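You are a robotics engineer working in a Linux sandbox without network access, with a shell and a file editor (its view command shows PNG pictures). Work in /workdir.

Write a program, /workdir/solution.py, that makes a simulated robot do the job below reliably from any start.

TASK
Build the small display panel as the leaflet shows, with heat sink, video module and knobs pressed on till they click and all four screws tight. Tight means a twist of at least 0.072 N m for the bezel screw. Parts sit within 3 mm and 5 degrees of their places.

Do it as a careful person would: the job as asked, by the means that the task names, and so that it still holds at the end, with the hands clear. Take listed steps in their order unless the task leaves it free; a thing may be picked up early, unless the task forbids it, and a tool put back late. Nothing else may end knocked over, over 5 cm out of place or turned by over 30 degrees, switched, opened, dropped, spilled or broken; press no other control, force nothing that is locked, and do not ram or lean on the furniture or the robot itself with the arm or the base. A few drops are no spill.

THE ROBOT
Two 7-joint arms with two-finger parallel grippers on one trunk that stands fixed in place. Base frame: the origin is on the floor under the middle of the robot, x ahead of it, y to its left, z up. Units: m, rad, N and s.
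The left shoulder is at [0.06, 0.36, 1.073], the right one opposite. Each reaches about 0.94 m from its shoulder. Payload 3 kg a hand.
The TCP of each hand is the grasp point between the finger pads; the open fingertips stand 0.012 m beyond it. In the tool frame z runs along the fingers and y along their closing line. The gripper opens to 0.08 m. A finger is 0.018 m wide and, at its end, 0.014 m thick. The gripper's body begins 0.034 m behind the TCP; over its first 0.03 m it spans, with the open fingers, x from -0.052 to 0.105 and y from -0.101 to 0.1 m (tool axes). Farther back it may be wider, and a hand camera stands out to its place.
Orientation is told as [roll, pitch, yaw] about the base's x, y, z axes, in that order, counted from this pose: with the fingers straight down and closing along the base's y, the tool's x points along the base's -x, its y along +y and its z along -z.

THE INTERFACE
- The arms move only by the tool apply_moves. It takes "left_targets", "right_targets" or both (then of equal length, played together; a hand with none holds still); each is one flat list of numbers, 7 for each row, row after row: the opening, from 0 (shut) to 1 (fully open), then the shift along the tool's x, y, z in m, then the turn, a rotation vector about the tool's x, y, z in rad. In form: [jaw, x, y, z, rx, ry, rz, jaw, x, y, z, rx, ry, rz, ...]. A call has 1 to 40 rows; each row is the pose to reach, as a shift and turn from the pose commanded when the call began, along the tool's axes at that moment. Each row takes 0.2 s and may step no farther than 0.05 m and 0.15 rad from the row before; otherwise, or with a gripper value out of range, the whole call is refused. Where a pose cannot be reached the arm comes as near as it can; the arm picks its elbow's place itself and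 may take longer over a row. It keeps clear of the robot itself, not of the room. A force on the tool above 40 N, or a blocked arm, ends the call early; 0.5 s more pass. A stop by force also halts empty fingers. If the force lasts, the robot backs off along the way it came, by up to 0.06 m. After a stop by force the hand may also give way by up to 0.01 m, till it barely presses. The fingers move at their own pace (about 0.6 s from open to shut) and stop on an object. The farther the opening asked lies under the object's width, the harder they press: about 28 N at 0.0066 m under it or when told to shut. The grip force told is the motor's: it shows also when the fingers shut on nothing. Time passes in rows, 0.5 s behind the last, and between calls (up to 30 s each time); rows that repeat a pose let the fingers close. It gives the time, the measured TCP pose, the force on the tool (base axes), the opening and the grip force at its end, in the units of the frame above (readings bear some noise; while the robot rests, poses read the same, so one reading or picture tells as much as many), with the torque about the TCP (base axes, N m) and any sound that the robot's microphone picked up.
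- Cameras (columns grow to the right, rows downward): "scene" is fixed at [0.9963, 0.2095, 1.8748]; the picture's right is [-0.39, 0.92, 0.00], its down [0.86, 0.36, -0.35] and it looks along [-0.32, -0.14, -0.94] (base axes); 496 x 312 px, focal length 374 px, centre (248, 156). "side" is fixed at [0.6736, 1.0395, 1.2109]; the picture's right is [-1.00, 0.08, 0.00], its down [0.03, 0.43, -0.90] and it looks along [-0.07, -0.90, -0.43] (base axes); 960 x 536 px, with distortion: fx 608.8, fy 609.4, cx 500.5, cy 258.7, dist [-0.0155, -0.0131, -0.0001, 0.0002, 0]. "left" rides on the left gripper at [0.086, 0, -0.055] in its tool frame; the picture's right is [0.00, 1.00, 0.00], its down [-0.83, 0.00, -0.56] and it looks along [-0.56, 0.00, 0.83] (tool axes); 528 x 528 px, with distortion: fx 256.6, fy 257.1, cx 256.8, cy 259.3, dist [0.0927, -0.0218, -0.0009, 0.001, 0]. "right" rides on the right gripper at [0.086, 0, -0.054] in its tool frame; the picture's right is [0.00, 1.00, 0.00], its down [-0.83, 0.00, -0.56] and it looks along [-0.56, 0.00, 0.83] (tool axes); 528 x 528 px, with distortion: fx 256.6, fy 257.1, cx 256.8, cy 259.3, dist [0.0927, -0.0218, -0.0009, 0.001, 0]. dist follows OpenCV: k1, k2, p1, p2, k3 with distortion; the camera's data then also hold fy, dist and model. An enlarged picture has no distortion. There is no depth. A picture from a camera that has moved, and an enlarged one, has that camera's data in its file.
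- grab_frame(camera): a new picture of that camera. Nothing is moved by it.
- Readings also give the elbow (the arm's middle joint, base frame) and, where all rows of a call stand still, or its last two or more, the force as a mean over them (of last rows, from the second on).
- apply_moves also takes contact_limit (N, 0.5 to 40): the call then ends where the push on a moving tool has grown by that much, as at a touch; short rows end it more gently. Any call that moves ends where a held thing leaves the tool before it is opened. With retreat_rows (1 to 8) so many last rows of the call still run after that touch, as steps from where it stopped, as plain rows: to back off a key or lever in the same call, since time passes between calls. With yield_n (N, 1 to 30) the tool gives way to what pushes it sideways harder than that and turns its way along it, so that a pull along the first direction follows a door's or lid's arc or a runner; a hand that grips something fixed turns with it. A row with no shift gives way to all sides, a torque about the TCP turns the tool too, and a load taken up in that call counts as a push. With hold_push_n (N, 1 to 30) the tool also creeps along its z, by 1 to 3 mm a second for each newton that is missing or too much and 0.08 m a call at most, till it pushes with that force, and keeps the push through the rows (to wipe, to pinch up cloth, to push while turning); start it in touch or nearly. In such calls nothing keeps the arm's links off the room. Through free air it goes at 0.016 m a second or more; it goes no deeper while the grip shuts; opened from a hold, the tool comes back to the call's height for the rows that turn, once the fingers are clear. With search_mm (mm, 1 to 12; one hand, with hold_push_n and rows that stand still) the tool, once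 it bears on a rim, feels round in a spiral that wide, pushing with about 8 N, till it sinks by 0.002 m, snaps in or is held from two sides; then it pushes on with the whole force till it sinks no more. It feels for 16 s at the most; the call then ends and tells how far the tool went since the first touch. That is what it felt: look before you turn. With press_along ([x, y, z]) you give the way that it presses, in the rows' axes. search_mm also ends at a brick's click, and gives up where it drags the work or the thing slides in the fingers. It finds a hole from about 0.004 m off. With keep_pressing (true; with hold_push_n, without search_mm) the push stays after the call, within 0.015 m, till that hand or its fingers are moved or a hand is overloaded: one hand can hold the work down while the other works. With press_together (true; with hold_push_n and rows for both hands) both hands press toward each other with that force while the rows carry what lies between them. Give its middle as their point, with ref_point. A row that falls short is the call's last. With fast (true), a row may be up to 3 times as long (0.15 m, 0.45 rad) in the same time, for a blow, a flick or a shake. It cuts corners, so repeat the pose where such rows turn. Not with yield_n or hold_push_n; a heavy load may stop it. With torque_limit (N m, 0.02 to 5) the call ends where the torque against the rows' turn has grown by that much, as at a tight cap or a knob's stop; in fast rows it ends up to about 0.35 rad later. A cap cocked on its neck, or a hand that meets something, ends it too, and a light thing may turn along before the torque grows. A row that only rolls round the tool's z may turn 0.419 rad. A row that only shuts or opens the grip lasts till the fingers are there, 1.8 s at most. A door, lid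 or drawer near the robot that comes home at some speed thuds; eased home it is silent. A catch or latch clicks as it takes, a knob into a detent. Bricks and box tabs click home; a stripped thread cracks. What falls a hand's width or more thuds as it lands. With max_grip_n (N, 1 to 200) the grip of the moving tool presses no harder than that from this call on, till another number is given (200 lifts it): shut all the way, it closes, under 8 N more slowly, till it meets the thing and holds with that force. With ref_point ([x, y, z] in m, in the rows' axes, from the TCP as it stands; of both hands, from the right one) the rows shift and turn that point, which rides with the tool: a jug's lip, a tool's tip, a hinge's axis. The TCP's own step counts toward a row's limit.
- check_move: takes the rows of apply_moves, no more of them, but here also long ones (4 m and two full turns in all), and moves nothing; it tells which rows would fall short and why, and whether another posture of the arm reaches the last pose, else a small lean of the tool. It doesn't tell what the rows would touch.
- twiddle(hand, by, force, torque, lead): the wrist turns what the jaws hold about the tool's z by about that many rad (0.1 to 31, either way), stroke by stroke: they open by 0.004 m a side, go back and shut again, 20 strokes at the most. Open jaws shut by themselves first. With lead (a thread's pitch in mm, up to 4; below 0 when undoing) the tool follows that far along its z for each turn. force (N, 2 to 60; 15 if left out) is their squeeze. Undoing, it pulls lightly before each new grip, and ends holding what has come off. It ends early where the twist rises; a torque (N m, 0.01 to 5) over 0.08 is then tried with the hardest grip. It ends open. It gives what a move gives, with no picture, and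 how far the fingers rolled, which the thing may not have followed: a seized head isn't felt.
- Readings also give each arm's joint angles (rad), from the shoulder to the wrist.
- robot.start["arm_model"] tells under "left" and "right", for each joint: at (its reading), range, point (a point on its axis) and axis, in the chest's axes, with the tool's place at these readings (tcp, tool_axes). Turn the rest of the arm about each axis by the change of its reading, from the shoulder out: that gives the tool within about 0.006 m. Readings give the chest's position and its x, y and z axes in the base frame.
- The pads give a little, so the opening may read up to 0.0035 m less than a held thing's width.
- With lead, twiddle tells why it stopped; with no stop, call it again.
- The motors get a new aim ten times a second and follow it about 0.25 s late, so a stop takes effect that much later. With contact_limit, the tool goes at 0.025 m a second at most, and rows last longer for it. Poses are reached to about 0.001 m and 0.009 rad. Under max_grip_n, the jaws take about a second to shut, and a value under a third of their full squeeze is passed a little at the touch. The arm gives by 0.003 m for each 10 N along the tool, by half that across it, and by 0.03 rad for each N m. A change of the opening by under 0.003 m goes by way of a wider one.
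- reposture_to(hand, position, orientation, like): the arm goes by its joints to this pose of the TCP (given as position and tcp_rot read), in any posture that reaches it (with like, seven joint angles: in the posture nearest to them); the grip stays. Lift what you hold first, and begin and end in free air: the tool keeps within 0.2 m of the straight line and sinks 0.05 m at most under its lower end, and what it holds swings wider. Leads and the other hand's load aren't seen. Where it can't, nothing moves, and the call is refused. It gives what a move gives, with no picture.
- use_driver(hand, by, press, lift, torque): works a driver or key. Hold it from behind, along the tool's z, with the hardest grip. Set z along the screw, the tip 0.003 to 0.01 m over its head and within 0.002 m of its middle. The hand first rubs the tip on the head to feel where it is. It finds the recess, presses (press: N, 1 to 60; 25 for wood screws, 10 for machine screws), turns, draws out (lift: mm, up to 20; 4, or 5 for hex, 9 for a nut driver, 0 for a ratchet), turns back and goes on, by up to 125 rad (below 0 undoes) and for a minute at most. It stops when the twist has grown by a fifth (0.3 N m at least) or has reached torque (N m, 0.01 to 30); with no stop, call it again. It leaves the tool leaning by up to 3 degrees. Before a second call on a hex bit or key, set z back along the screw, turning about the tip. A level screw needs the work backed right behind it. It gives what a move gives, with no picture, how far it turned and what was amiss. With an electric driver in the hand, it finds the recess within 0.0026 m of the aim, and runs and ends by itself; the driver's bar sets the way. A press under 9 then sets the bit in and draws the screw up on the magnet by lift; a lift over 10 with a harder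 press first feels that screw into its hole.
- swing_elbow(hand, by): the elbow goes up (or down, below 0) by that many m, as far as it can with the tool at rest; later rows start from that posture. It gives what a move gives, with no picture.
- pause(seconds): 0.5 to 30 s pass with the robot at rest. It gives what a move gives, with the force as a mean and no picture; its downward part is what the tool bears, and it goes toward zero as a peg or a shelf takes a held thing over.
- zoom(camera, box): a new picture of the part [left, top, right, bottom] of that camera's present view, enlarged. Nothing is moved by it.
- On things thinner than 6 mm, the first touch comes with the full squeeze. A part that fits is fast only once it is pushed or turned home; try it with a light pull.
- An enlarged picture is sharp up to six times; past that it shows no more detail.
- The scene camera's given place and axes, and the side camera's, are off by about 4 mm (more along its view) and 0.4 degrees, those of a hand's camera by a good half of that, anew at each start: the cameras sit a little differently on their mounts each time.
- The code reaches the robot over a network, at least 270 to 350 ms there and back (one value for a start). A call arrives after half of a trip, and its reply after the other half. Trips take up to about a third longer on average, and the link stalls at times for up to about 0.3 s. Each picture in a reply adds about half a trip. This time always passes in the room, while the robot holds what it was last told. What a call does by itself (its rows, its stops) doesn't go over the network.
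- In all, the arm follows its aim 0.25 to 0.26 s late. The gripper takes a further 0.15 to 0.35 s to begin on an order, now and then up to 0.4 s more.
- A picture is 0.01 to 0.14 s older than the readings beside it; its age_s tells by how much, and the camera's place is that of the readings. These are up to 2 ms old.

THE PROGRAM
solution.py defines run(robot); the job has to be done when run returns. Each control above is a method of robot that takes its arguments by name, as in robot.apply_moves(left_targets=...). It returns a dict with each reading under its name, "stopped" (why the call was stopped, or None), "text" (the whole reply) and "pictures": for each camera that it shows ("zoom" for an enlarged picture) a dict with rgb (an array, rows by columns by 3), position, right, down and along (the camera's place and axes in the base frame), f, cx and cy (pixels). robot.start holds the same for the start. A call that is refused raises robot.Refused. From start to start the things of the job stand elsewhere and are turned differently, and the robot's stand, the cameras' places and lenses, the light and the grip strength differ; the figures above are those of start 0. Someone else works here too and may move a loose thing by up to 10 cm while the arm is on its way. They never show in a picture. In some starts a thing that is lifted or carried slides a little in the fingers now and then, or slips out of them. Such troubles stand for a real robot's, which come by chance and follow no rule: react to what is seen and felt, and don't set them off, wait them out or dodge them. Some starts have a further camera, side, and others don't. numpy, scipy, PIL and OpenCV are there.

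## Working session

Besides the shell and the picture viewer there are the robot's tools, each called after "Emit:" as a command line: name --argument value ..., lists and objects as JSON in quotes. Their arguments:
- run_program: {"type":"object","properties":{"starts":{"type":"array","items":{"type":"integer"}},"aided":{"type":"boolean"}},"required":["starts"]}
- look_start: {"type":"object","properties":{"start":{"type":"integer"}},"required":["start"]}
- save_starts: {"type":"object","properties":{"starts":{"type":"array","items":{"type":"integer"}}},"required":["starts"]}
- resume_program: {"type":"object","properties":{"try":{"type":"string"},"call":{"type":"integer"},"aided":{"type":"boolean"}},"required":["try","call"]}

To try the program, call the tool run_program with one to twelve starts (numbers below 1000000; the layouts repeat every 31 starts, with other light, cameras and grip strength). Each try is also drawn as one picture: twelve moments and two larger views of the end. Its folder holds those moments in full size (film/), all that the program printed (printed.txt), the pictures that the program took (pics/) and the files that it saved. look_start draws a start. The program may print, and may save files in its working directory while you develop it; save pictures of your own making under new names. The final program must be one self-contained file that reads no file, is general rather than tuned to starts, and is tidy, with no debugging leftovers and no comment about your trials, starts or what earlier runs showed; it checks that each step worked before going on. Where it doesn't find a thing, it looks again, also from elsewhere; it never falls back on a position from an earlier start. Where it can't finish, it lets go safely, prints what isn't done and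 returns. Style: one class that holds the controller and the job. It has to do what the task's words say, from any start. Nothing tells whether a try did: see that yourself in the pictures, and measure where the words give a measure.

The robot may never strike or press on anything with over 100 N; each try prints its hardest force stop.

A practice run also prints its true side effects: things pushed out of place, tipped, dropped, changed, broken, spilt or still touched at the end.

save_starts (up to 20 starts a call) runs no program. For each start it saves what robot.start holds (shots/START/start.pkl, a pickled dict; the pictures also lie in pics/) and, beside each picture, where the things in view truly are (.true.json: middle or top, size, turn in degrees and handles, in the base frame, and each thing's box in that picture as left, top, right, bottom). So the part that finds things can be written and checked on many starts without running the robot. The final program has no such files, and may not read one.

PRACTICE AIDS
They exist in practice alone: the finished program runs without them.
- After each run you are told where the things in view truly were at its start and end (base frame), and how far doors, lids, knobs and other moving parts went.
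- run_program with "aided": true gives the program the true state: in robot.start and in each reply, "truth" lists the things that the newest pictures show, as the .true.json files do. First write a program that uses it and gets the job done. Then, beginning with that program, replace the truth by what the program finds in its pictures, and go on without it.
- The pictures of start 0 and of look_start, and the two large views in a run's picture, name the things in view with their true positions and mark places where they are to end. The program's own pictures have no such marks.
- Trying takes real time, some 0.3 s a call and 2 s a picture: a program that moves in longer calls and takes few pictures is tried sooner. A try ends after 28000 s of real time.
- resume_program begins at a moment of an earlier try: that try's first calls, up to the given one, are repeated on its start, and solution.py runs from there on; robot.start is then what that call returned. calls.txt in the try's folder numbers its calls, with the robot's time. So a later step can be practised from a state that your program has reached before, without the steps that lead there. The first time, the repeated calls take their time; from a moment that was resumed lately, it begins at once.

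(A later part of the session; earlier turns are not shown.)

View /workdir/pics/m.png

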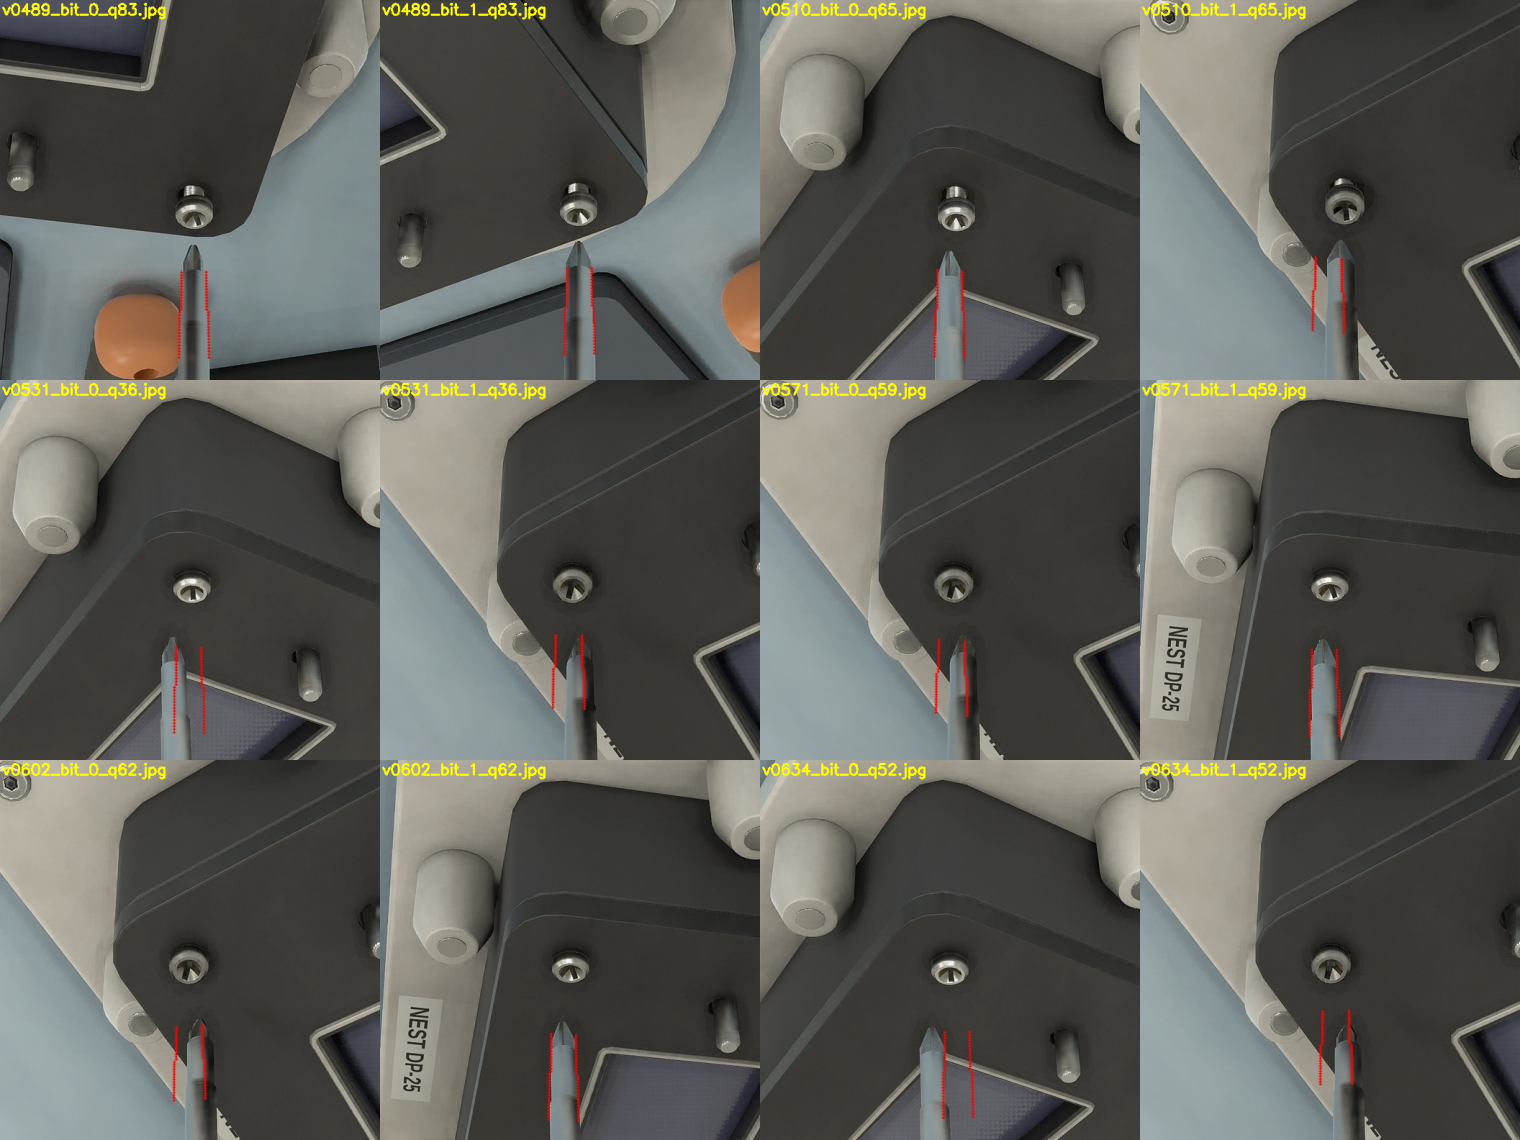

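```bash
cd /workdir; ls; wc -l src/*.py; cat src/a_geometry.py src/b_shapes.py
```

```text
dev
pics
runs
shots
solution.py
src
start0
  135 src/a_geometry.py
  177 src/b_shapes.py
  291 src/c_vision.py
  255 src/d_planning.py
  796 src/e_builder.py
 1654 total
"""Builds the small display panel with two arms, guided by the hand cameras.

Lengths are in mm and angles in degrees; only the calls to the robot use m and rad.
A pose is a 4x4 matrix. The frame of a thing lies in the middle of its underside.
"""
from itertools import product
from types import SimpleNamespace as Record

import cv2
import numpy as np
from numpy.lib.stride_tricks import sliding_window_view
from numpy.linalg import inv, norm
from scipy.ndimage import gaussian_filter1d
from scipy.optimize import differential_evolution, least_squares
from scipy.spatial.transform import Rotation

# ---------------------------------------------------------------- geometry

X, Y, Z = np.eye(3)
DOWN = np.diag([-1.0, 1, -1, 1])
HANDS = ("left", "right")


def pose(x=0.0, y=0.0, z=0.0, yaw=0.0, pitch=0.0, roll=0.0):
    frame = np.eye(4)
    frame[:3, :3] = Rotation.from_euler("xyz", [roll, pitch, yaw], degrees=True).as_matrix()
    frame[:3, 3] = x, y, z
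    return frame


def shifted(frame, by):
    frame = frame.copy()
    frame[:3, 3] += by
    return frame


def nudged(frame, step):
    """The frame shifted by step[:3] and turned about its origin by the vector step[3:] (rad)."""
    frame = shifted(frame, step[:3])
    frame[:3, :3] = Rotation.from_rotvec(step[3:]).as_matrix() @ frame[:3, :3]
    return frame


def difference(frame, other):
    """The step that nudges frame to other."""
    turn = Rotation.from_matrix(other[:3, :3] @ frame[:3, :3].T).as_rotvec()
    return np.r_[other[:3, 3] - frame[:3, 3], turn]


def offset(frame, other):
    return norm(other[:3, 3] - frame[:3, 3])


def between(frame, other, shift, turn):
    """Poses from frame (left out) to other, at most shift mm and turn degrees apart."""
    step = difference(frame, other)
    count = int(np.ceil(max(norm(step[:3]) / shift, np.degrees(norm(step[3:])) / turn, 1)))
    return [nudged(frame, step * (i + 1) / count) for i in range(count)]


def carry(frame, points):
    return np.asarray(points, float) @ frame[:3, :3].T + frame[:3, 3]


def unit(vector):
    return vector / (norm(vector, axis=-1, keepdims=True) + 1e-12)


def heading(degrees):
    return X * np.cos(np.radians(degrees)) + Y * np.sin(np.radians(degrees))


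def bearing(vector):
    return np.degrees(np.arctan2(vector[1], vector[0]))


def angle(one, other):
    return np.degrees(np.arccos(np.clip(unit(one) @ unit(other), -1, 1)))


def tilt(frame):
    return angle(frame[:3, 2], Z)


def block(half_x, half_y, foot, top, x=0.0, y=0.0, corner=0.0):
    """A solid: an upright box with rounded corners."""
    return [x, y, (foot + top) / 2, half_x, half_y, (top - foot) / 2, corner]


def post(radius, foot, top, x=0.0, y=0.0):
    return block(radius, radius, foot, top, x, y, radius)


def gap(points, solids):
    """Signed distance of each point from the nearest solid."""
    over = np.abs(points[..., None, :] - solids[:, :3]) - solids[:, 3:6]
    a, b, up = over[..., 0] + solids[:, 6], over[..., 1] + solids[:, 6], over[..., 2]
    side = np.hypot(a.clip(0), b.clip(0)) + np.maximum(a, b).clip(None, 0) - solids[:, 6]
    return (np.hypot(side.clip(0), up.clip(0)) + np.maximum(side, up).clip(None, 0)).min(-1)


def distance(thing, points, limit):
    """Signed distance of each point from a thing, or limit where that is less."""
    form, local = thing.form, carry(inv(thing.pose), points)
    near = ((local > form.low - limit) & (local < form.high + limit)).all(-1)
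    distances = np.full(near.shape, float(limit))
    if near.any():
        distances[near] = gap(local[near], form.solids).clip(None, limit)
    return distances


def hidden(thing, points, eye, graze=0.2):
    """Which of the points a thing hides from the eye. A line of sight may cut graze mm into it."""
    solids, back = thing.form.solids, inv(thing.pose)
    points, eye = carry(back, points), carry(back, eye)
    sight = unit(eye - points) + 1e-9
    middles, halves = (solids[:, :3] - points[:, None]) / sight[:, None], solids[:, 3:6] / np.abs(sight[:, None])
    enter = (middles - halves).max(2).clip(1)
    leave = np.minimum((middles + halves).min(2), norm(eye - points, axis=1)[:, None])
    rays, met = np.nonzero(enter < leave)
    chords = points[rays] + sight[rays] * np.linspace(enter[rays, met], leave[rays, met], 5)[..., None]
    return np.bincount(rays[gap(chords, solids).min(0) < -graze], minlength=len(points)) > 0


def skin(solid):
    """Points spread along the edges of a solid."""
    half, corner = solid[3:6], solid[6]
    spacing = np.clip(half.max() / 4, 3, 12)
    lines = [np.linspace(-h, h, int(np.ceil(2 * h / spacing)) + 1) for h in half]
    grid = np.stack(np.meshgrid(*lines), -1).reshape(-1, 3)
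    grid = grid[(np.abs(grid) > half - 1e-6).sum(1) > 1]
    core = grid[:, :2].clip(corner - half[:2], half[:2] - corner)
    out = grid[:, :2] - core
    grid[:, :2] = core + unit(out) * norm(out, axis=1, keepdims=True).clip(0, corner)
    return grid + solid[:3]


# ---------------------------------------------------------------- what things look like
# An edge sample holds its place, tangent and outward direction, two normals, and the colour on its inner side.
# A mark has the normal of the face that it lies on; an outline has those of the two faces that meet in it.

ANY, LIGHT, BLUE, GREEN = range(4)
DARK, WARM, RED = -LIGHT, -BLUE, -GREEN


def sample(place, tangent, outward, colour, other_face=None):
    faces = np.r_[Z, 0 * Z] if other_face is None else np.r_[outward, other_face]
    outward = outward if other_face is None else outward + other_face
    return np.r_[place, tangent, outward * (-1 if colour < 0 else 1), faces, abs(colour)]


def moved(samples, frame):
    return [np.r_[carry(frame, edge[:3]), np.ravel(edge[3:15].reshape(4, 3) @ frame[:3, :3].T), edge[15]]
            for edge in samples]


def circle(radius, z, colour, count, x=0.0, y=0.0, face=None):
    return [sample([x, y, z] + radius * heading(a), heading(a + 90), heading(a), colour, face)
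            for a in np.arange(count) * 360 / count]


def rectangle(half_x, half_y, z, colour, spacing, x=0.0, y=0.0, corner=0.0, face=None):
    samples = []
    for a in (0, 90, 180, 270):
        away, half = (half_y, half_x - corner) if a % 180 else (half_x, half_y - corner)
        count = max(1, round(2 * half / spacing))
        for along in (2 * np.arange(count) + 1 - count) * half / count:
            place = [x, y, z] + away * heading(a) + along * heading(a + 90)
            samples.append(sample(place, heading(a + 90), heading(a), colour, face))
    return samples


def outline(solid, colour, spacing, ends=(Z, -Z)):
    """The edges of a solid that can make up its silhouette."""
    x, y, z, half_x, half_y, half_z, corner = solid
    samples = []
    for face in ends:
        level = z + face[2] * half_z
        if corner == half_x:
            samples += circle(corner, level, colour, round(6.3 * corner / spacing), x, y, face)
        else:
            samples += rectangle(half_x, half_y, level, colour, spacing, x, y, corner, face)
    count, step = max(1, round(2 * half_z / spacing)), 15 if corner else 90
    for a, i in product(np.arange(step / 2, 360, step), range(count)):
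        core = np.sign(heading(a)) * [half_x - corner, half_y - corner, 0]
        place = [x, y, z + (2 * i + 1 - count) * half_z / count] + core + corner * heading(a)
        samples.append(sample(place, Z, heading(a - step / 2), colour, heading(a + step / 2)))
    return samples


def rounded_outline(solid, colour, spacing):
    """The same for a solid whose level edges are rounded like its upright ones."""
    samples, corner = [], solid[6]
    for frame in (pose(*solid[:3]), pose(*solid[:3], pitch=90), pose(*solid[:3], roll=90)):
        half_x, half_y, half_z = np.abs(solid[3:6] @ frame[:3, :3])
        samples += moved(outline([0, 0, 0, half_x, half_y, half_z - corner, corner], colour, spacing, ends=()), frame)
    return samples


def shape(solids, edges=(), grain=1.0, fold=1):
    """grain: mm per cell when searching; fold: like positions in a turn, 0 for a round thing."""
    solids = np.array(solids, float)
    low, high = (solids[:, :3] - solids[:, 3:6]).min(0), (solids[:, :3] + solids[:, 3:6]).max(0)
    return Record(solids=solids, edges=np.array(edges), grain=grain, fold=fold, low=low, high=high,
                  middle=(low + high) / 2, radius=norm(high - low) / 2, skin=np.vstack([skin(s) for s in solids]))


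BENCH = 740.0
PLATES = ("tray", "rest")
ONE_WAY = ("display", "bezel")  # these look the same either way round, but go in the way they are laid out
HOLES = [(109, -42), (109, 42), (-109, -42), (-109, 42)]
SHAFTS = [(-98, 0), (98, 0)]


def round_shapes():
    sides = outline(post(14.75, 0.2, 11.9), DARK, 3, ends=[-Z]) + outline(post(14.56, 11.9, 16.6), ANY, 2, ends=[Z])
    seam = circle(14.57, 11.9, LIGHT, 48, face=-Z) + circle(14.57, 11.9, DARK, 48, face=Z)
    knob = shape([post(14.7, 0, 17), post(13.5, 17, 18)], sides + seam + moved(circle(3.5, 0, ANY, 16), DOWN), 0.8, 0)
    rims = circle(16.9, 15, ANY, 24) + moved(circle(16.9, -0.1, ANY, 24), DOWN)
    speaker = shape([post(17, 0, 15)], outline(post(16.9, 0.1, 15), ANY, 3) + circle(15.4, 15, DARK, 48) + rims, 0.6, 0)
    head, crown = post(4.7, 12, 14.7), circle(3.62, 15.7, LIGHT, 24) + circle(2.85, 15.7, DARK, 24)
    ends = circle(3.7, 15.7, ANY, 20, face=Z) + circle(1.75, 0, ANY, 16, face=-Z)
    screw = shape([head, post(3.6, 14, 15.7), post(2.4, 0, 12)],
                  outline(head, ANY, 1) + outline(post(2.35, 1, 11.7), ANY, 0.7, ends=()) + crown + ends, 0.3, 0)
    return dict(knob=knob, speaker=speaker, screw=screw)


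def module_shapes():
    body, label = block(12.9, 19.9, 5.3, 12.85, corner=1), rectangle(8.04, 13.05, 14, WARM, 2)
    plug = outline(block(3.9, 13.9, 0, 5.3, corner=1), DARK, 2)
    video = shape([body, block(4, 14, 0, 14)], outline(body, BLUE, 3) + label + plug, 1.2, 2)
    rows = np.linspace(-13.58, 13.58, 6)
    tips = [edge for x, y in product(rows, repeat=2) for edge in rectangle(1.42, 1.42, 13, LIGHT, 3, x, y)]
    comb = [edge for y in rows for edge in rectangle(5, 1.42, 15, LIGHT, 3, -8, y) if abs(edge[3]) > 0.5]
    combs = [edge for turn in range(0, 360, 90) for edge in moved(comb, pose(yaw=turn, pitch=90))]
    sink = shape([block(15, 15, 0, 13)], tips + combs + rectangle(14.8, 14.8, 0.2, ANY, 2.5, face=-Z)
                 + moved(rectangle(14.8, 14.8, -0.2, ANY, 2.5), DOWN), 0.6, 4)
    return dict(video=video, sink=sink)


def large_shapes():
    plate, socket = block(48, 27, 0, 1.6, corner=2), block(6.57, 16.45, 1.6, 6.1, 23)
    marks = (circle(4, 1.6, WARM, 16, 42, 14) + circle(4, 1.6, WARM, 16, -42, -21)
             + rectangle(11.15, 11.15, 2.8, RED, 4, -18) + outline(socket, LIGHT, 3))
    board = shape([plate, socket, block(1, 17.5, 1.6, 6.1, -1.5), block(1, 17.5, 1.6, 6.1, -34.5),
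                   block(3, 13, 1.6, 10, -44, 5)], outline(plate, GREEN, 4) + marks, 1.6)
    body = block(78, 28, 0, 9.3)
    display = shape([body], outline(body, ANY, 8) + rectangle(76.2, 26.1, 9.3, BLUE, 4), 2, 2)
    bars = [block(125, 16.3, 0, 6, 0, y, 8) for y in (-41.7, 41.7)] + [block(25.2, 50, 0, 6, x) for x in (-99.8, 99.8)]
    trim = rectangle(76.7, 27.7, 6.3, LIGHT, 5, corner=3) + rectangle(74.6, 25.6, 6.3, DARK, 5, corner=1)
    bezel = shape(bars, outline(block(125, 58, 0, 6, corner=12), DARK, 10) + trim, 2.2, 2)
    return dict(board=board, display=display, bezel=bezel)


def housing_shapes():
    walls = [block(120, 1.5, 0, 39, 0, y) for y in (-56.5, 56.5)] + [block(1.5, 53, 0, 39, x) for x in (-123.5, 123.5)]
    inside = ([block(125, 58, 0, 4, corner=12), post(20.5, 0, 9.5, 51)] + [post(7, 0, 38.1, *at) for at in HOLES]
              + [block(4.5, 31.5, 0, 35, x) for x in (-77.3, 77.3)] + [post(3, 0, 60, *at) for at in SHAFTS]
              + [block(8, 8, 0, 33, *at) for at in SHAFTS]
              + [block(1, 3, 0, 30, *at) for at in product((-60, 60), (-52, 52))])
    inserts = [edge for at in HOLES for edge in outline(post(5.5, 38.1, 39, *at), WARM, 1.4)]
    housing = shape(walls + inside, inserts + rectangle(125, 58, 39, DARK, 10, corner=12, face=Z), 1.8, 2)
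    posts = [post(10, 0, 26, *at) for at in [*product((-85, 85), (-68.5, 68.5)), (-135.5, 0), (135.5, 0)]]
    nest = shape([block(125, 87.5, -14, 0, -34), post(87.5, -14, 0, 91.5)] + posts)
    return dict(housing=housing, nest=nest)


def bench_shapes():
    tray, rest, holder = block(110, 80, 0, 11, corner=10), block(100, 80, 0, 4, corner=10), block(52, 35, 0, 70)
    plain = {kind: shape([body], outline(body, DARK, 6), 3, 2)
             for kind, body in dict(tray=tray, rest=rest, holder=holder).items()}
    steps = [block(210, 96 - 7 * i, 0, 20 * i + 20, 0, 7 * i + 1) for i in range(14)]
    leaflet = shape(steps, [edge for edge in rectangle(210, 96, 0, WARM, 5) if edge[1] < 0], 3)
    neck, handle, cap = post(13.5, 100, 122), post(17, 142, 186), post(16.8, 186, 201)
    sides = outline(post(2.9, 12, 99), WARM, 4, ()) + outline(handle, DARK, 4, ())
    screwdriver = shape([post(2.9, -4, 99), neck, post(15, 122, 142), handle, cap],
                        sides + outline(neck, WARM, 4) + outline(cap, WARM, 4), 3, 0)
    unknown = shape([block(700, 400, -14, 90), block(700, 200, -14, 255, 0, 280)])  # room for what is not yet seen
    stand = shape([block(100, 55, -19, -4)])
    return dict(plain, leaflet=leaflet, screwdriver=screwdriver, unknown=unknown, stand=stand)


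def driver_shapes():
    cross = [edge for half in ((5, 1.1), (1.1, 5)) for edge in rectangle(*half, 220, LIGHT, 1.4) if norm(edge[:2]) > 2.2]
    solids = [block(21, 21, 118, 214, corner=7), block(18.5, 18.5, 114.5, 217.5, corner=7), post(14, 86, 219.8),
              post(34, 98, 106), post(2.9, 0, 86)]
    driver = shape(solids, rounded_outline(block(21.05, 21.05, 112, 220, corner=6.73), BLUE, 4) + cross, 1.5, 4)
    shaft = [post(2.9, 7.5, 19), post(3.3, 19, 32)]
    return dict(driver=driver, bit=shape(shaft, [edge for part in shaft for edge in outline(part, ANY, 0.8, ends=())], 0.5, 0))


def robot_shapes():
    finger = shape([block(9, 7, -5, 12.3, 0, 7), block(9.5, 10, -14, -5, 0, 10), block(10.5, 12.8, -33, -14, 0, 12.8)])
    body = [block(13.5, 101, -38, -33.5), block(18.5, 101.5, -48, -37), block(23, 102, -62, -48),
            block(32, 103, -105, -62), block(12.5, 17, -85, -44.5, -40), post(50, -270, -105)]
    camera = [block(8, 15, -62, -48.5, 96), block(18, 15, -85, -56, 91), block(27, 15, -100, -68, 52)]
    palm = shape(body + camera)
    return dict(finger=finger, palm=palm, forearm=shape([post(62, -55, 250)]))


SHAPES = {**round_shapes(), **module_shapes(), **large_shapes(), **housing_shapes(), **bench_shapes(),
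          **driver_shapes(), **robot_shapes()}


def make_thing(kind, frame):
    """hand and held: who holds it, and its pose in that tool's frame; trail: where it was carried;
    fitted: found in its seat; fast: clicked in or tightened."""
    return Record(kind=kind, form=SHAPES[kind], pose=frame, hand=None, held=None, trail=[], fitted=False, fast=False)


def middle(thing):
    return carry(thing.pose, thing.form.middle)
```

```bash
cd /workdir; cat src/c_vision.py
```

```text
# ---------------------------------------------------------------- vision

CHANNELS = np.array([[1 / 3, 1 / 3, 1 / 3], [-0.7, 0, 0.7], [-0.5, 1, -0.5]], np.float32)
DIRECTIONS = 16
FAINT = 0.018


def make_view(picture, hand, mount):
    """An enlarged picture with its camera's pose; mount corrects the pose that came with it."""
    told = np.eye(4)
    axes = np.column_stack([picture["right"], picture["down"], picture["along"]])
    told[:3, :3], told[:3, 3] = Rotation.from_matrix(axes).as_matrix(), 1000 * np.array(picture["position"])
    return Record(image=picture["rgb"].astype(np.float32), hand=hand, told=told, pose=told @ mount,
                  focal=picture["f"], centre=np.array([picture["cx"], picture["cy"]]) - 0.5)


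def project(view, points):
    local = (points - view.pose[:3, 3]) @ view.pose[:3, :3]
    return local[..., :2] / local[..., 2:].clip(1) * view.focal + view.centre


def in_picture(view, pixels):
    return ((pixels > 3) & (pixels < np.array(view.image.shape[1::-1]) - 4)).all(-1)


def onto_level(view, points, level):
    """Where the lines of sight through the points cross a height."""
    eye = view.pose[:3, 3]
    return eye + (points - eye) * ((level - eye[2]) / (points - eye)[..., 2:])


def plan_view(view, centre, cells, grain):
    """The picture laid onto a level square about centre: colours, what is in view, and places."""
    offsets = np.arange(-cells, cells + 1) * grain
    places = centre + offsets[:, None, None] * X + offsets[None, :, None] * Y
    pixels = project(view, places).astype(np.float32)
    shrink = grain * view.focal / norm(centre - view.pose[:3, 3])
    smooth = cv2.GaussianBlur(view.image, (0, 0), max(0.3, 0.4 * shrink))
    colours = cv2.remap(smooth, pixels, None, cv2.INTER_LINEAR, borderMode=cv2.BORDER_REPLICATE)
    return colours, in_picture(view, pixels), places


def seen_edges(form, frame, view, screens=()):
    """The edge samples that neither the thing itself nor one of the screens hides."""
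    edges, eye = form.edges, view.pose[:3, 3]
    sight = unit(carry(inv(frame), eye) - edges[:, :3])
    one, other = (sight * edges[:, 9:12]).sum(1), (sight * edges[:, 12:15]).sum(1)
    edges = edges[np.where(other == 0, one > 0.25, one * other < 0)]
    places, centre = carry(frame, edges[:, :3]), carry(frame, form.middle)
    free = ~hidden(Record(form=form, pose=frame), places, eye, 0.45)
    for screen in screens:
        if norm(np.cross(middle(screen) - eye, unit(centre - eye))) < screen.form.radius + form.radius:
            free &= ~hidden(screen, places, eye)
    return edges[free]


def across(mapping, edges):
    """Places and outward normals of edge samples under a mapping into a plane."""
    places = mapping(edges[:, :3])
    normals = unit(mapping(edges[:, :3] + 0.1 * edges[:, 3:6]) - places)[:, ::-1] * [1, -1]
    outward = mapping(edges[:, :3] + 0.1 * edges[:, 6:9]) - places
    return places, normals * np.where((normals * outward).sum(1) < 0, -1, 1)[:, None]


def edge_maps(view, centre, cells, grain):
    """For each colour and direction, how much each cell speaks for (+) or against (-) such an edge."""
    colours, valid, _ = plan_view(view, centre, cells, grain)
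    channels = cv2.GaussianBlur(np.log(colours + 12) @ CHANNELS.T, (0, 0), 0.6)
    falls = -np.stack(np.gradient(channels, axis=(0, 1)), -1)
    sizes = norm(falls, axis=-1)
    ways = np.array([heading(a)[:2] for a in np.arange(DIRECTIONS) * 360 / DIRECTIONS], np.float32)
    votes = np.square(np.square((unit(falls) @ ways.T).clip(0))) * (sizes ** 2 / (sizes ** 2 + 0.03 ** 2))[..., None]
    either = votes.max(2, keepdims=True)
    votes = np.concatenate([np.maximum(either, np.roll(either, DIRECTIONS // 2, -1)), votes], 2)
    votes = np.ascontiguousarray(votes.reshape(*valid.shape, -1), np.float32)
    votes = 0.75 * cv2.dilate(votes, np.ones((3, 3))) + 0.25 * votes
    return np.ascontiguousarray(((votes - 0.4) * valid[..., None]).transpose(2, 0, 1), np.float32)


def scan(form, views, frames, reach):
    """Tries each frame at every level shift up to reach, and returns it at its best, with a score."""
    points = np.vstack([carry(frame, form.edges[:, :3]) for frame in frames])
    centre = points.mean(0)
    size = np.abs(points - centre).max(0)
    shifts, extent = int(reach / form.grain), int((size[:2].max() + 1.5 * size[2]) / form.grain) + 4
    scores = np.zeros((len(frames), 2 * shifts + 1, 2 * shifts + 1), np.float32)
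    for view in views:
        maps = edge_maps(view, centre, shifts + extent, form.grain)
        windows = sliding_window_view(maps, scores.shape[1:], (1, 2))
        for score, frame in zip(scores, frames):
            edges = seen_edges(form, frame, view)
            places, normals = across(lambda p: onto_level(view, carry(frame, p), centre[2])[:, :2], edges)
            i, j = (np.rint((places - centre[:2]) / form.grain).astype(int).clip(-extent, extent) + extent).T
            way = np.rint(bearing(normals.T) * DIRECTIONS / 360).astype(int) % DIRECTIONS
            score += windows[edges[:, 15].astype(int) * DIRECTIONS + way, i, j].sum(0)
    cells = [np.array(np.unravel_index(score.argmax(), score.shape)) - shifts for score in scores]
    return [(score.max(), shifted(frame, form.grain * np.r_[cell, 0]))
            for score, frame, cell in zip(scores, frames, cells)]


def ranked(pairs):
    """The items of (score, item) pairs, from the highest score down."""
    return [item for _, item in sorted(pairs, key=lambda pair: -pair[0])]


def search(form, views, frames, reach, keep):
    return ranked(scan(form, views, frames, reach))[:keep]


def match_edges(form, frame, view, reach, screens=()):
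    """Looks across each edge sample, up to reach mm, for its edge in the picture."""
    edges = seen_edges(form, frame, view, screens)
    pixels, normals = across(lambda p: project(view, carry(frame, p)), edges)
    scale = view.focal / carry(inv(view.pose) @ frame, form.middle)[2]
    span = max(reach * scale, 2.5)
    offsets = np.arange(-span - 3, span + 3, 0.25)
    inside = in_picture(view, pixels)
    edges, pixels, normals = edges[inside], pixels[inside], normals[inside]
    if len(edges) < 6:
        return None
    lines = pixels[:, None] + normals[:, None] * offsets[:, None]
    beside = (normals[:, ::-1] * [1, -1])[:, None]
    profiles = np.mean([cv2.remap(view.image, (lines + k * beside).astype(np.float32), None, cv2.INTER_CUBIC,
                                  borderMode=cv2.BORDER_REPLICATE) for k in (-1.5, 0, 1.5)], 0)
    falls = -4 * gaussian_filter1d(profiles, 3.5, axis=1, order=1) @ CHANNELS.T
    falls = np.concatenate([norm(falls, axis=2, keepdims=True), falls], 2)
    rows = np.arange(len(edges))
    strength = falls[rows, :, edges[:, 15].astype(int)] / (profiles.mean((1, 2)) + 12)[:, None]
    peak = (strength >= np.roll(strength, 1, 1)) & (strength > np.roll(strength, -1, 1)) & (np.abs(offsets) <= span)
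    merit = np.sqrt(strength.clip(0)) * peak * (1 - 0.5 * (offsets / span) ** 2)
    best = merit.argmax(1)
    found = (strength * peak)[rows, best].clip(0)
    return Record(view=view, points=edges[:, :3], pixels=lines[rows, best], normals=normals, scale=scale,
                  span=span, miss=offsets[best], weight=found ** 4 / (found ** 4 + FAINT ** 4))


def misses(match, frame):
    return ((project(match.view, carry(frame, match.points)) - match.pixels) * match.normals).sum(1)


def fit(form, frame, views, slack, screens=(), reach=None):
    """Moves frame till the thing's edges lie on those in the pictures.

    slack tells how far it may be off: in level shift, in height (mm) and in tilt (degrees).
    Returns the pose, the share of the edges that were found, and the weight of evidence.
    """
    start = frame = frame @ pose(*form.middle)
    back = pose(*-form.middle)
    stiffness = np.diag(1 / np.r_[slack[0], slack[0], slack[1], np.radians([slack[2], slack[2], 20])] ** 2)
    reach = reach or 2 * form.grain
    for share in (1, 0.7, 0.45, 0.3, 0.2):
        matches = [m for view in views if (m := match_edges(form, frame @ back, view, share * reach, screens))]
        for _ in range(3):
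            normal, pull = stiffness.copy(), stiffness @ difference(frame, start)
            for m in matches:
                camera, places = m.view.pose, carry(frame @ back, m.points)
                local = carry(inv(camera), places)
                slope = np.c_[m.normals, -(m.normals * local[:, :2]).sum(1) / local[:, 2]]
                slope = slope * (m.view.focal / local[:, 2:]) @ camera[:3, :3].T
                slope = np.c_[slope, np.cross(places - frame[:3, 3], slope)]
                miss = misses(m, frame @ back)
                weighted = slope.T * (0.3 * m.weight / (1 + (3 * miss / m.span) ** 2))
                normal += weighted @ slope
                pull -= weighted @ miss
            frame = nudged(frame, np.linalg.solve(normal, pull))
    frame = frame @ back
    hits = [m.weight / (1 + (misses(m, frame) / max(1.2, 0.3 * m.scale, 0.4 * form.grain * m.scale)) ** 4) for m in matches]
    hits = np.concatenate(hits + [np.zeros(1)])
    return Record(pose=frame, quality=hits.mean(), evidence=(hits - 0.4 - 0.08 * (tilt(frame) > 8)).sum() / len(hits) ** 0.5)


def calibrate(frame, matches):
    """Finds a thing's pose, and how each camera sits on its hand, from edges matched in many views."""
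    spread = np.array([[20, 20, 0.1, 0.002, 0.002, 0.1]] + 2 * [[2, 2, 2, 0.001, 0.001, 0.001]])

    def unpack(values):
        step, *errors = values.reshape(3, 6) * spread
        return nudged(frame, step), {hand: nudged(pose(), error) for hand, error in zip(HANDS, errors)}

    def residuals(values):
        place, mounts = unpack(values)
        for m in matches:
            m.view.pose = m.view.told @ mounts[m.view.hand]
        return np.concatenate([0.5 * m.weight * np.arctan(misses(m, place)) for m in matches] + [values])

    return unpack(least_squares(residuals, np.zeros(18)).x)


def attitudes(form, centre, leans):
    """Poses of a thing with its middle at centre, for each of the leans and in all directions."""
    step = min(15, np.degrees(2.6 * form.grain / form.radius))
    spins = np.arange(0, 360 / form.fold, step) if form.fold else [0]
    turns = []
    for lean in leans:
        slope = min(lean, 180 - lean)
        if slope < 80:
            ways = np.arange(0, 360, 360 if slope == 0 else 60 if slope < 20 else 30 if slope < 40 else 20)
            turns += [pose(yaw=way, pitch=lean) @ pose(yaw=spin - way) for way, spin in product(ways, spins)]
        else:
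            sides = np.arange(0, 360 / form.fold, 90) if form.fold else [0]
            turns += [pose(yaw=way, pitch=lean) @ pose(yaw=side) for way in np.arange(0, 360, step) for side in sides]
    return [shifted(turn, centre - carry(turn, form.middle)) for turn in turns]


def resting(form, frame, spot):
    """The frame shifted so that the thing rests on a spot."""
    return shifted(frame, spot - np.r_[carry(frame, form.middle)[:2], carry(frame, form.skin)[:, 2].min()])


def best_fit(form, guesses, views, slack, screens=(), reach=None):
    return max((fit(form, guess, views, slack, screens, reach) for guess in guesses), key=lambda found: found.evidence)


def crossing(form, views, sightings):
    """Where the lines of sight meet to a thing that was seen in each view, scored lower where they miss."""
    centres = [carry(frame, form.middle) for _, frame in sightings]
    sights = [unit(centre - view.pose[:3, 3]) for centre, view in zip(centres, views)]
    normals = [1.0001 * np.eye(3) - np.outer(sight, sight) for sight in sights]
    place = np.linalg.solve(sum(normals), sum(normal @ centre for normal, centre in zip(normals, centres)))
    miss = norm(normals[0] @ (place - centres[0])) / form.grain
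    return sum(score for score, _ in sightings) / (1 + (miss / 5) ** 2), place


def locate(form, views, frames, reach, slack, screens=()):
    """The best fit of a thing that lies like one of the frames, within reach of it; with two views, at any height."""
    guesses = search(form, views, frames, reach, 4)
    if len(views) > 1:
        scans = [scan(form, [view], frames, reach) for view in views]
        first, *rest = ranked(crossing(form, views, sightings) for sightings in zip(*scans))
        for centre in [first] + [place for place in rest if norm(place - first) > 4 * form.grain][:2]:
            centred = [shifted(frame, centre - carry(frame, form.middle)) for frame in frames]
            guesses += search(form, views, centred, 4 * form.grain, 3)
    return best_fit(form, guesses, views, slack, screens)


def sweep(form, views, frames, reach):
    """The best fit of a large thing at the height of the frames, anywhere within reach of them."""
    count = int(np.ceil(reach * np.ptp(carry(frames[0], form.edges[:, :3])[:, 2]) / (2400 * form.grain))) or 1
    offsets = (2 * np.arange(count) + 1 - count) * reach / count
    guesses = [guess for x, y in product(offsets, repeat=2)
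               for guess in search(form, views, [shifted(frame, [x, y, 0]) for frame in frames], reach / count, 3)]
    return best_fit(form, guesses, views, (20, 0.1, 0.02))


def silhouette(view, points):
    mask = np.zeros(view.image.shape[:2], np.uint8)
    points = points[carry(inv(view.pose), points)[:, 2] > 10]
    if len(points):
        cv2.fillConvexPoly(mask, cv2.convexHull(np.rint(project(view, points)).astype(np.int32)), 1)
    return mask


def covered(view, things):
    """The pixels that known things account for. The top of a plate stays open: parts may lie there."""
    mask, rim = np.zeros(view.image.shape[:2], np.uint8), np.ones((7, 7))
    for thing in things:
        parts = np.max([silhouette(view, carry(thing.pose, skin(solid))) for solid in thing.form.solids], 0)
        parts = cv2.dilate(parts, rim)
        if thing.kind in PLATES:
            top = thing.form.skin[thing.form.skin[:, 2] > thing.form.high[2] - 0.1]
            parts &= ~cv2.erode(silhouette(view, carry(thing.pose, top)), rim)
        mask |= parts
    return mask > 0


def specks(view, things):
    """Places on the bench that show detail which no known thing accounts for, each with a score."""
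    free = ~covered(view, things)
    channels = cv2.GaussianBlur(np.log(view.image + 12) @ CHANNELS.T, (0, 0), 1)
    down, right = np.gradient(channels * [1, 2, 2], axis=(0, 1))
    slopes = ((right + 1j * down) ** 2).sum(2)
    detail = (np.sqrt(np.abs(slopes)) / 0.04 - 0.4).clip(0, 1)
    plain = free & (detail == 0)
    if not plain.any():
        return []
    channels -= np.median(channels[plain & (channels[..., 0] >= np.median(channels[plain, 0]))], 0)
    detail *= cv2.dilate(channels[..., 0], np.ones((9, 9))) > -0.6
    bench = plain & (norm(channels / [0.6, 0.07, 0.07], axis=2) < 1)
    patches = cv2.findNonZero(cv2.erode(bench.astype(np.uint8), np.ones((7, 7))))
    weight = np.full(free.shape, 0.1)
    if patches is not None:
        cv2.fillConvexPoly(weight, cv2.convexHull(patches), 1)
    ways = np.angle(slopes)
    votes = np.dstack([np.ones_like(ways), np.cos(ways), np.sin(ways)]) * (detail * free * weight)[..., None]
    pooled = [cv2.GaussianBlur(votes, (0, 0), size, borderType=cv2.BORDER_CONSTANT) for size in (6, 16)]
    score = np.max([v[..., 0] - 1.2 * norm(v[..., 1:], axis=2) for v in pooled], 0)  # straight edges cancel
    rows, columns = np.nonzero((score == cv2.dilate(score, np.ones((21, 21)))) & (score > 0.06))
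    rays = np.c_[(np.c_[columns, rows] - view.centre) / view.focal, np.ones(len(rows))]
    return list(zip(score[rows, columns], onto_level(view, carry(view.pose, rays), BENCH + 10)))
```

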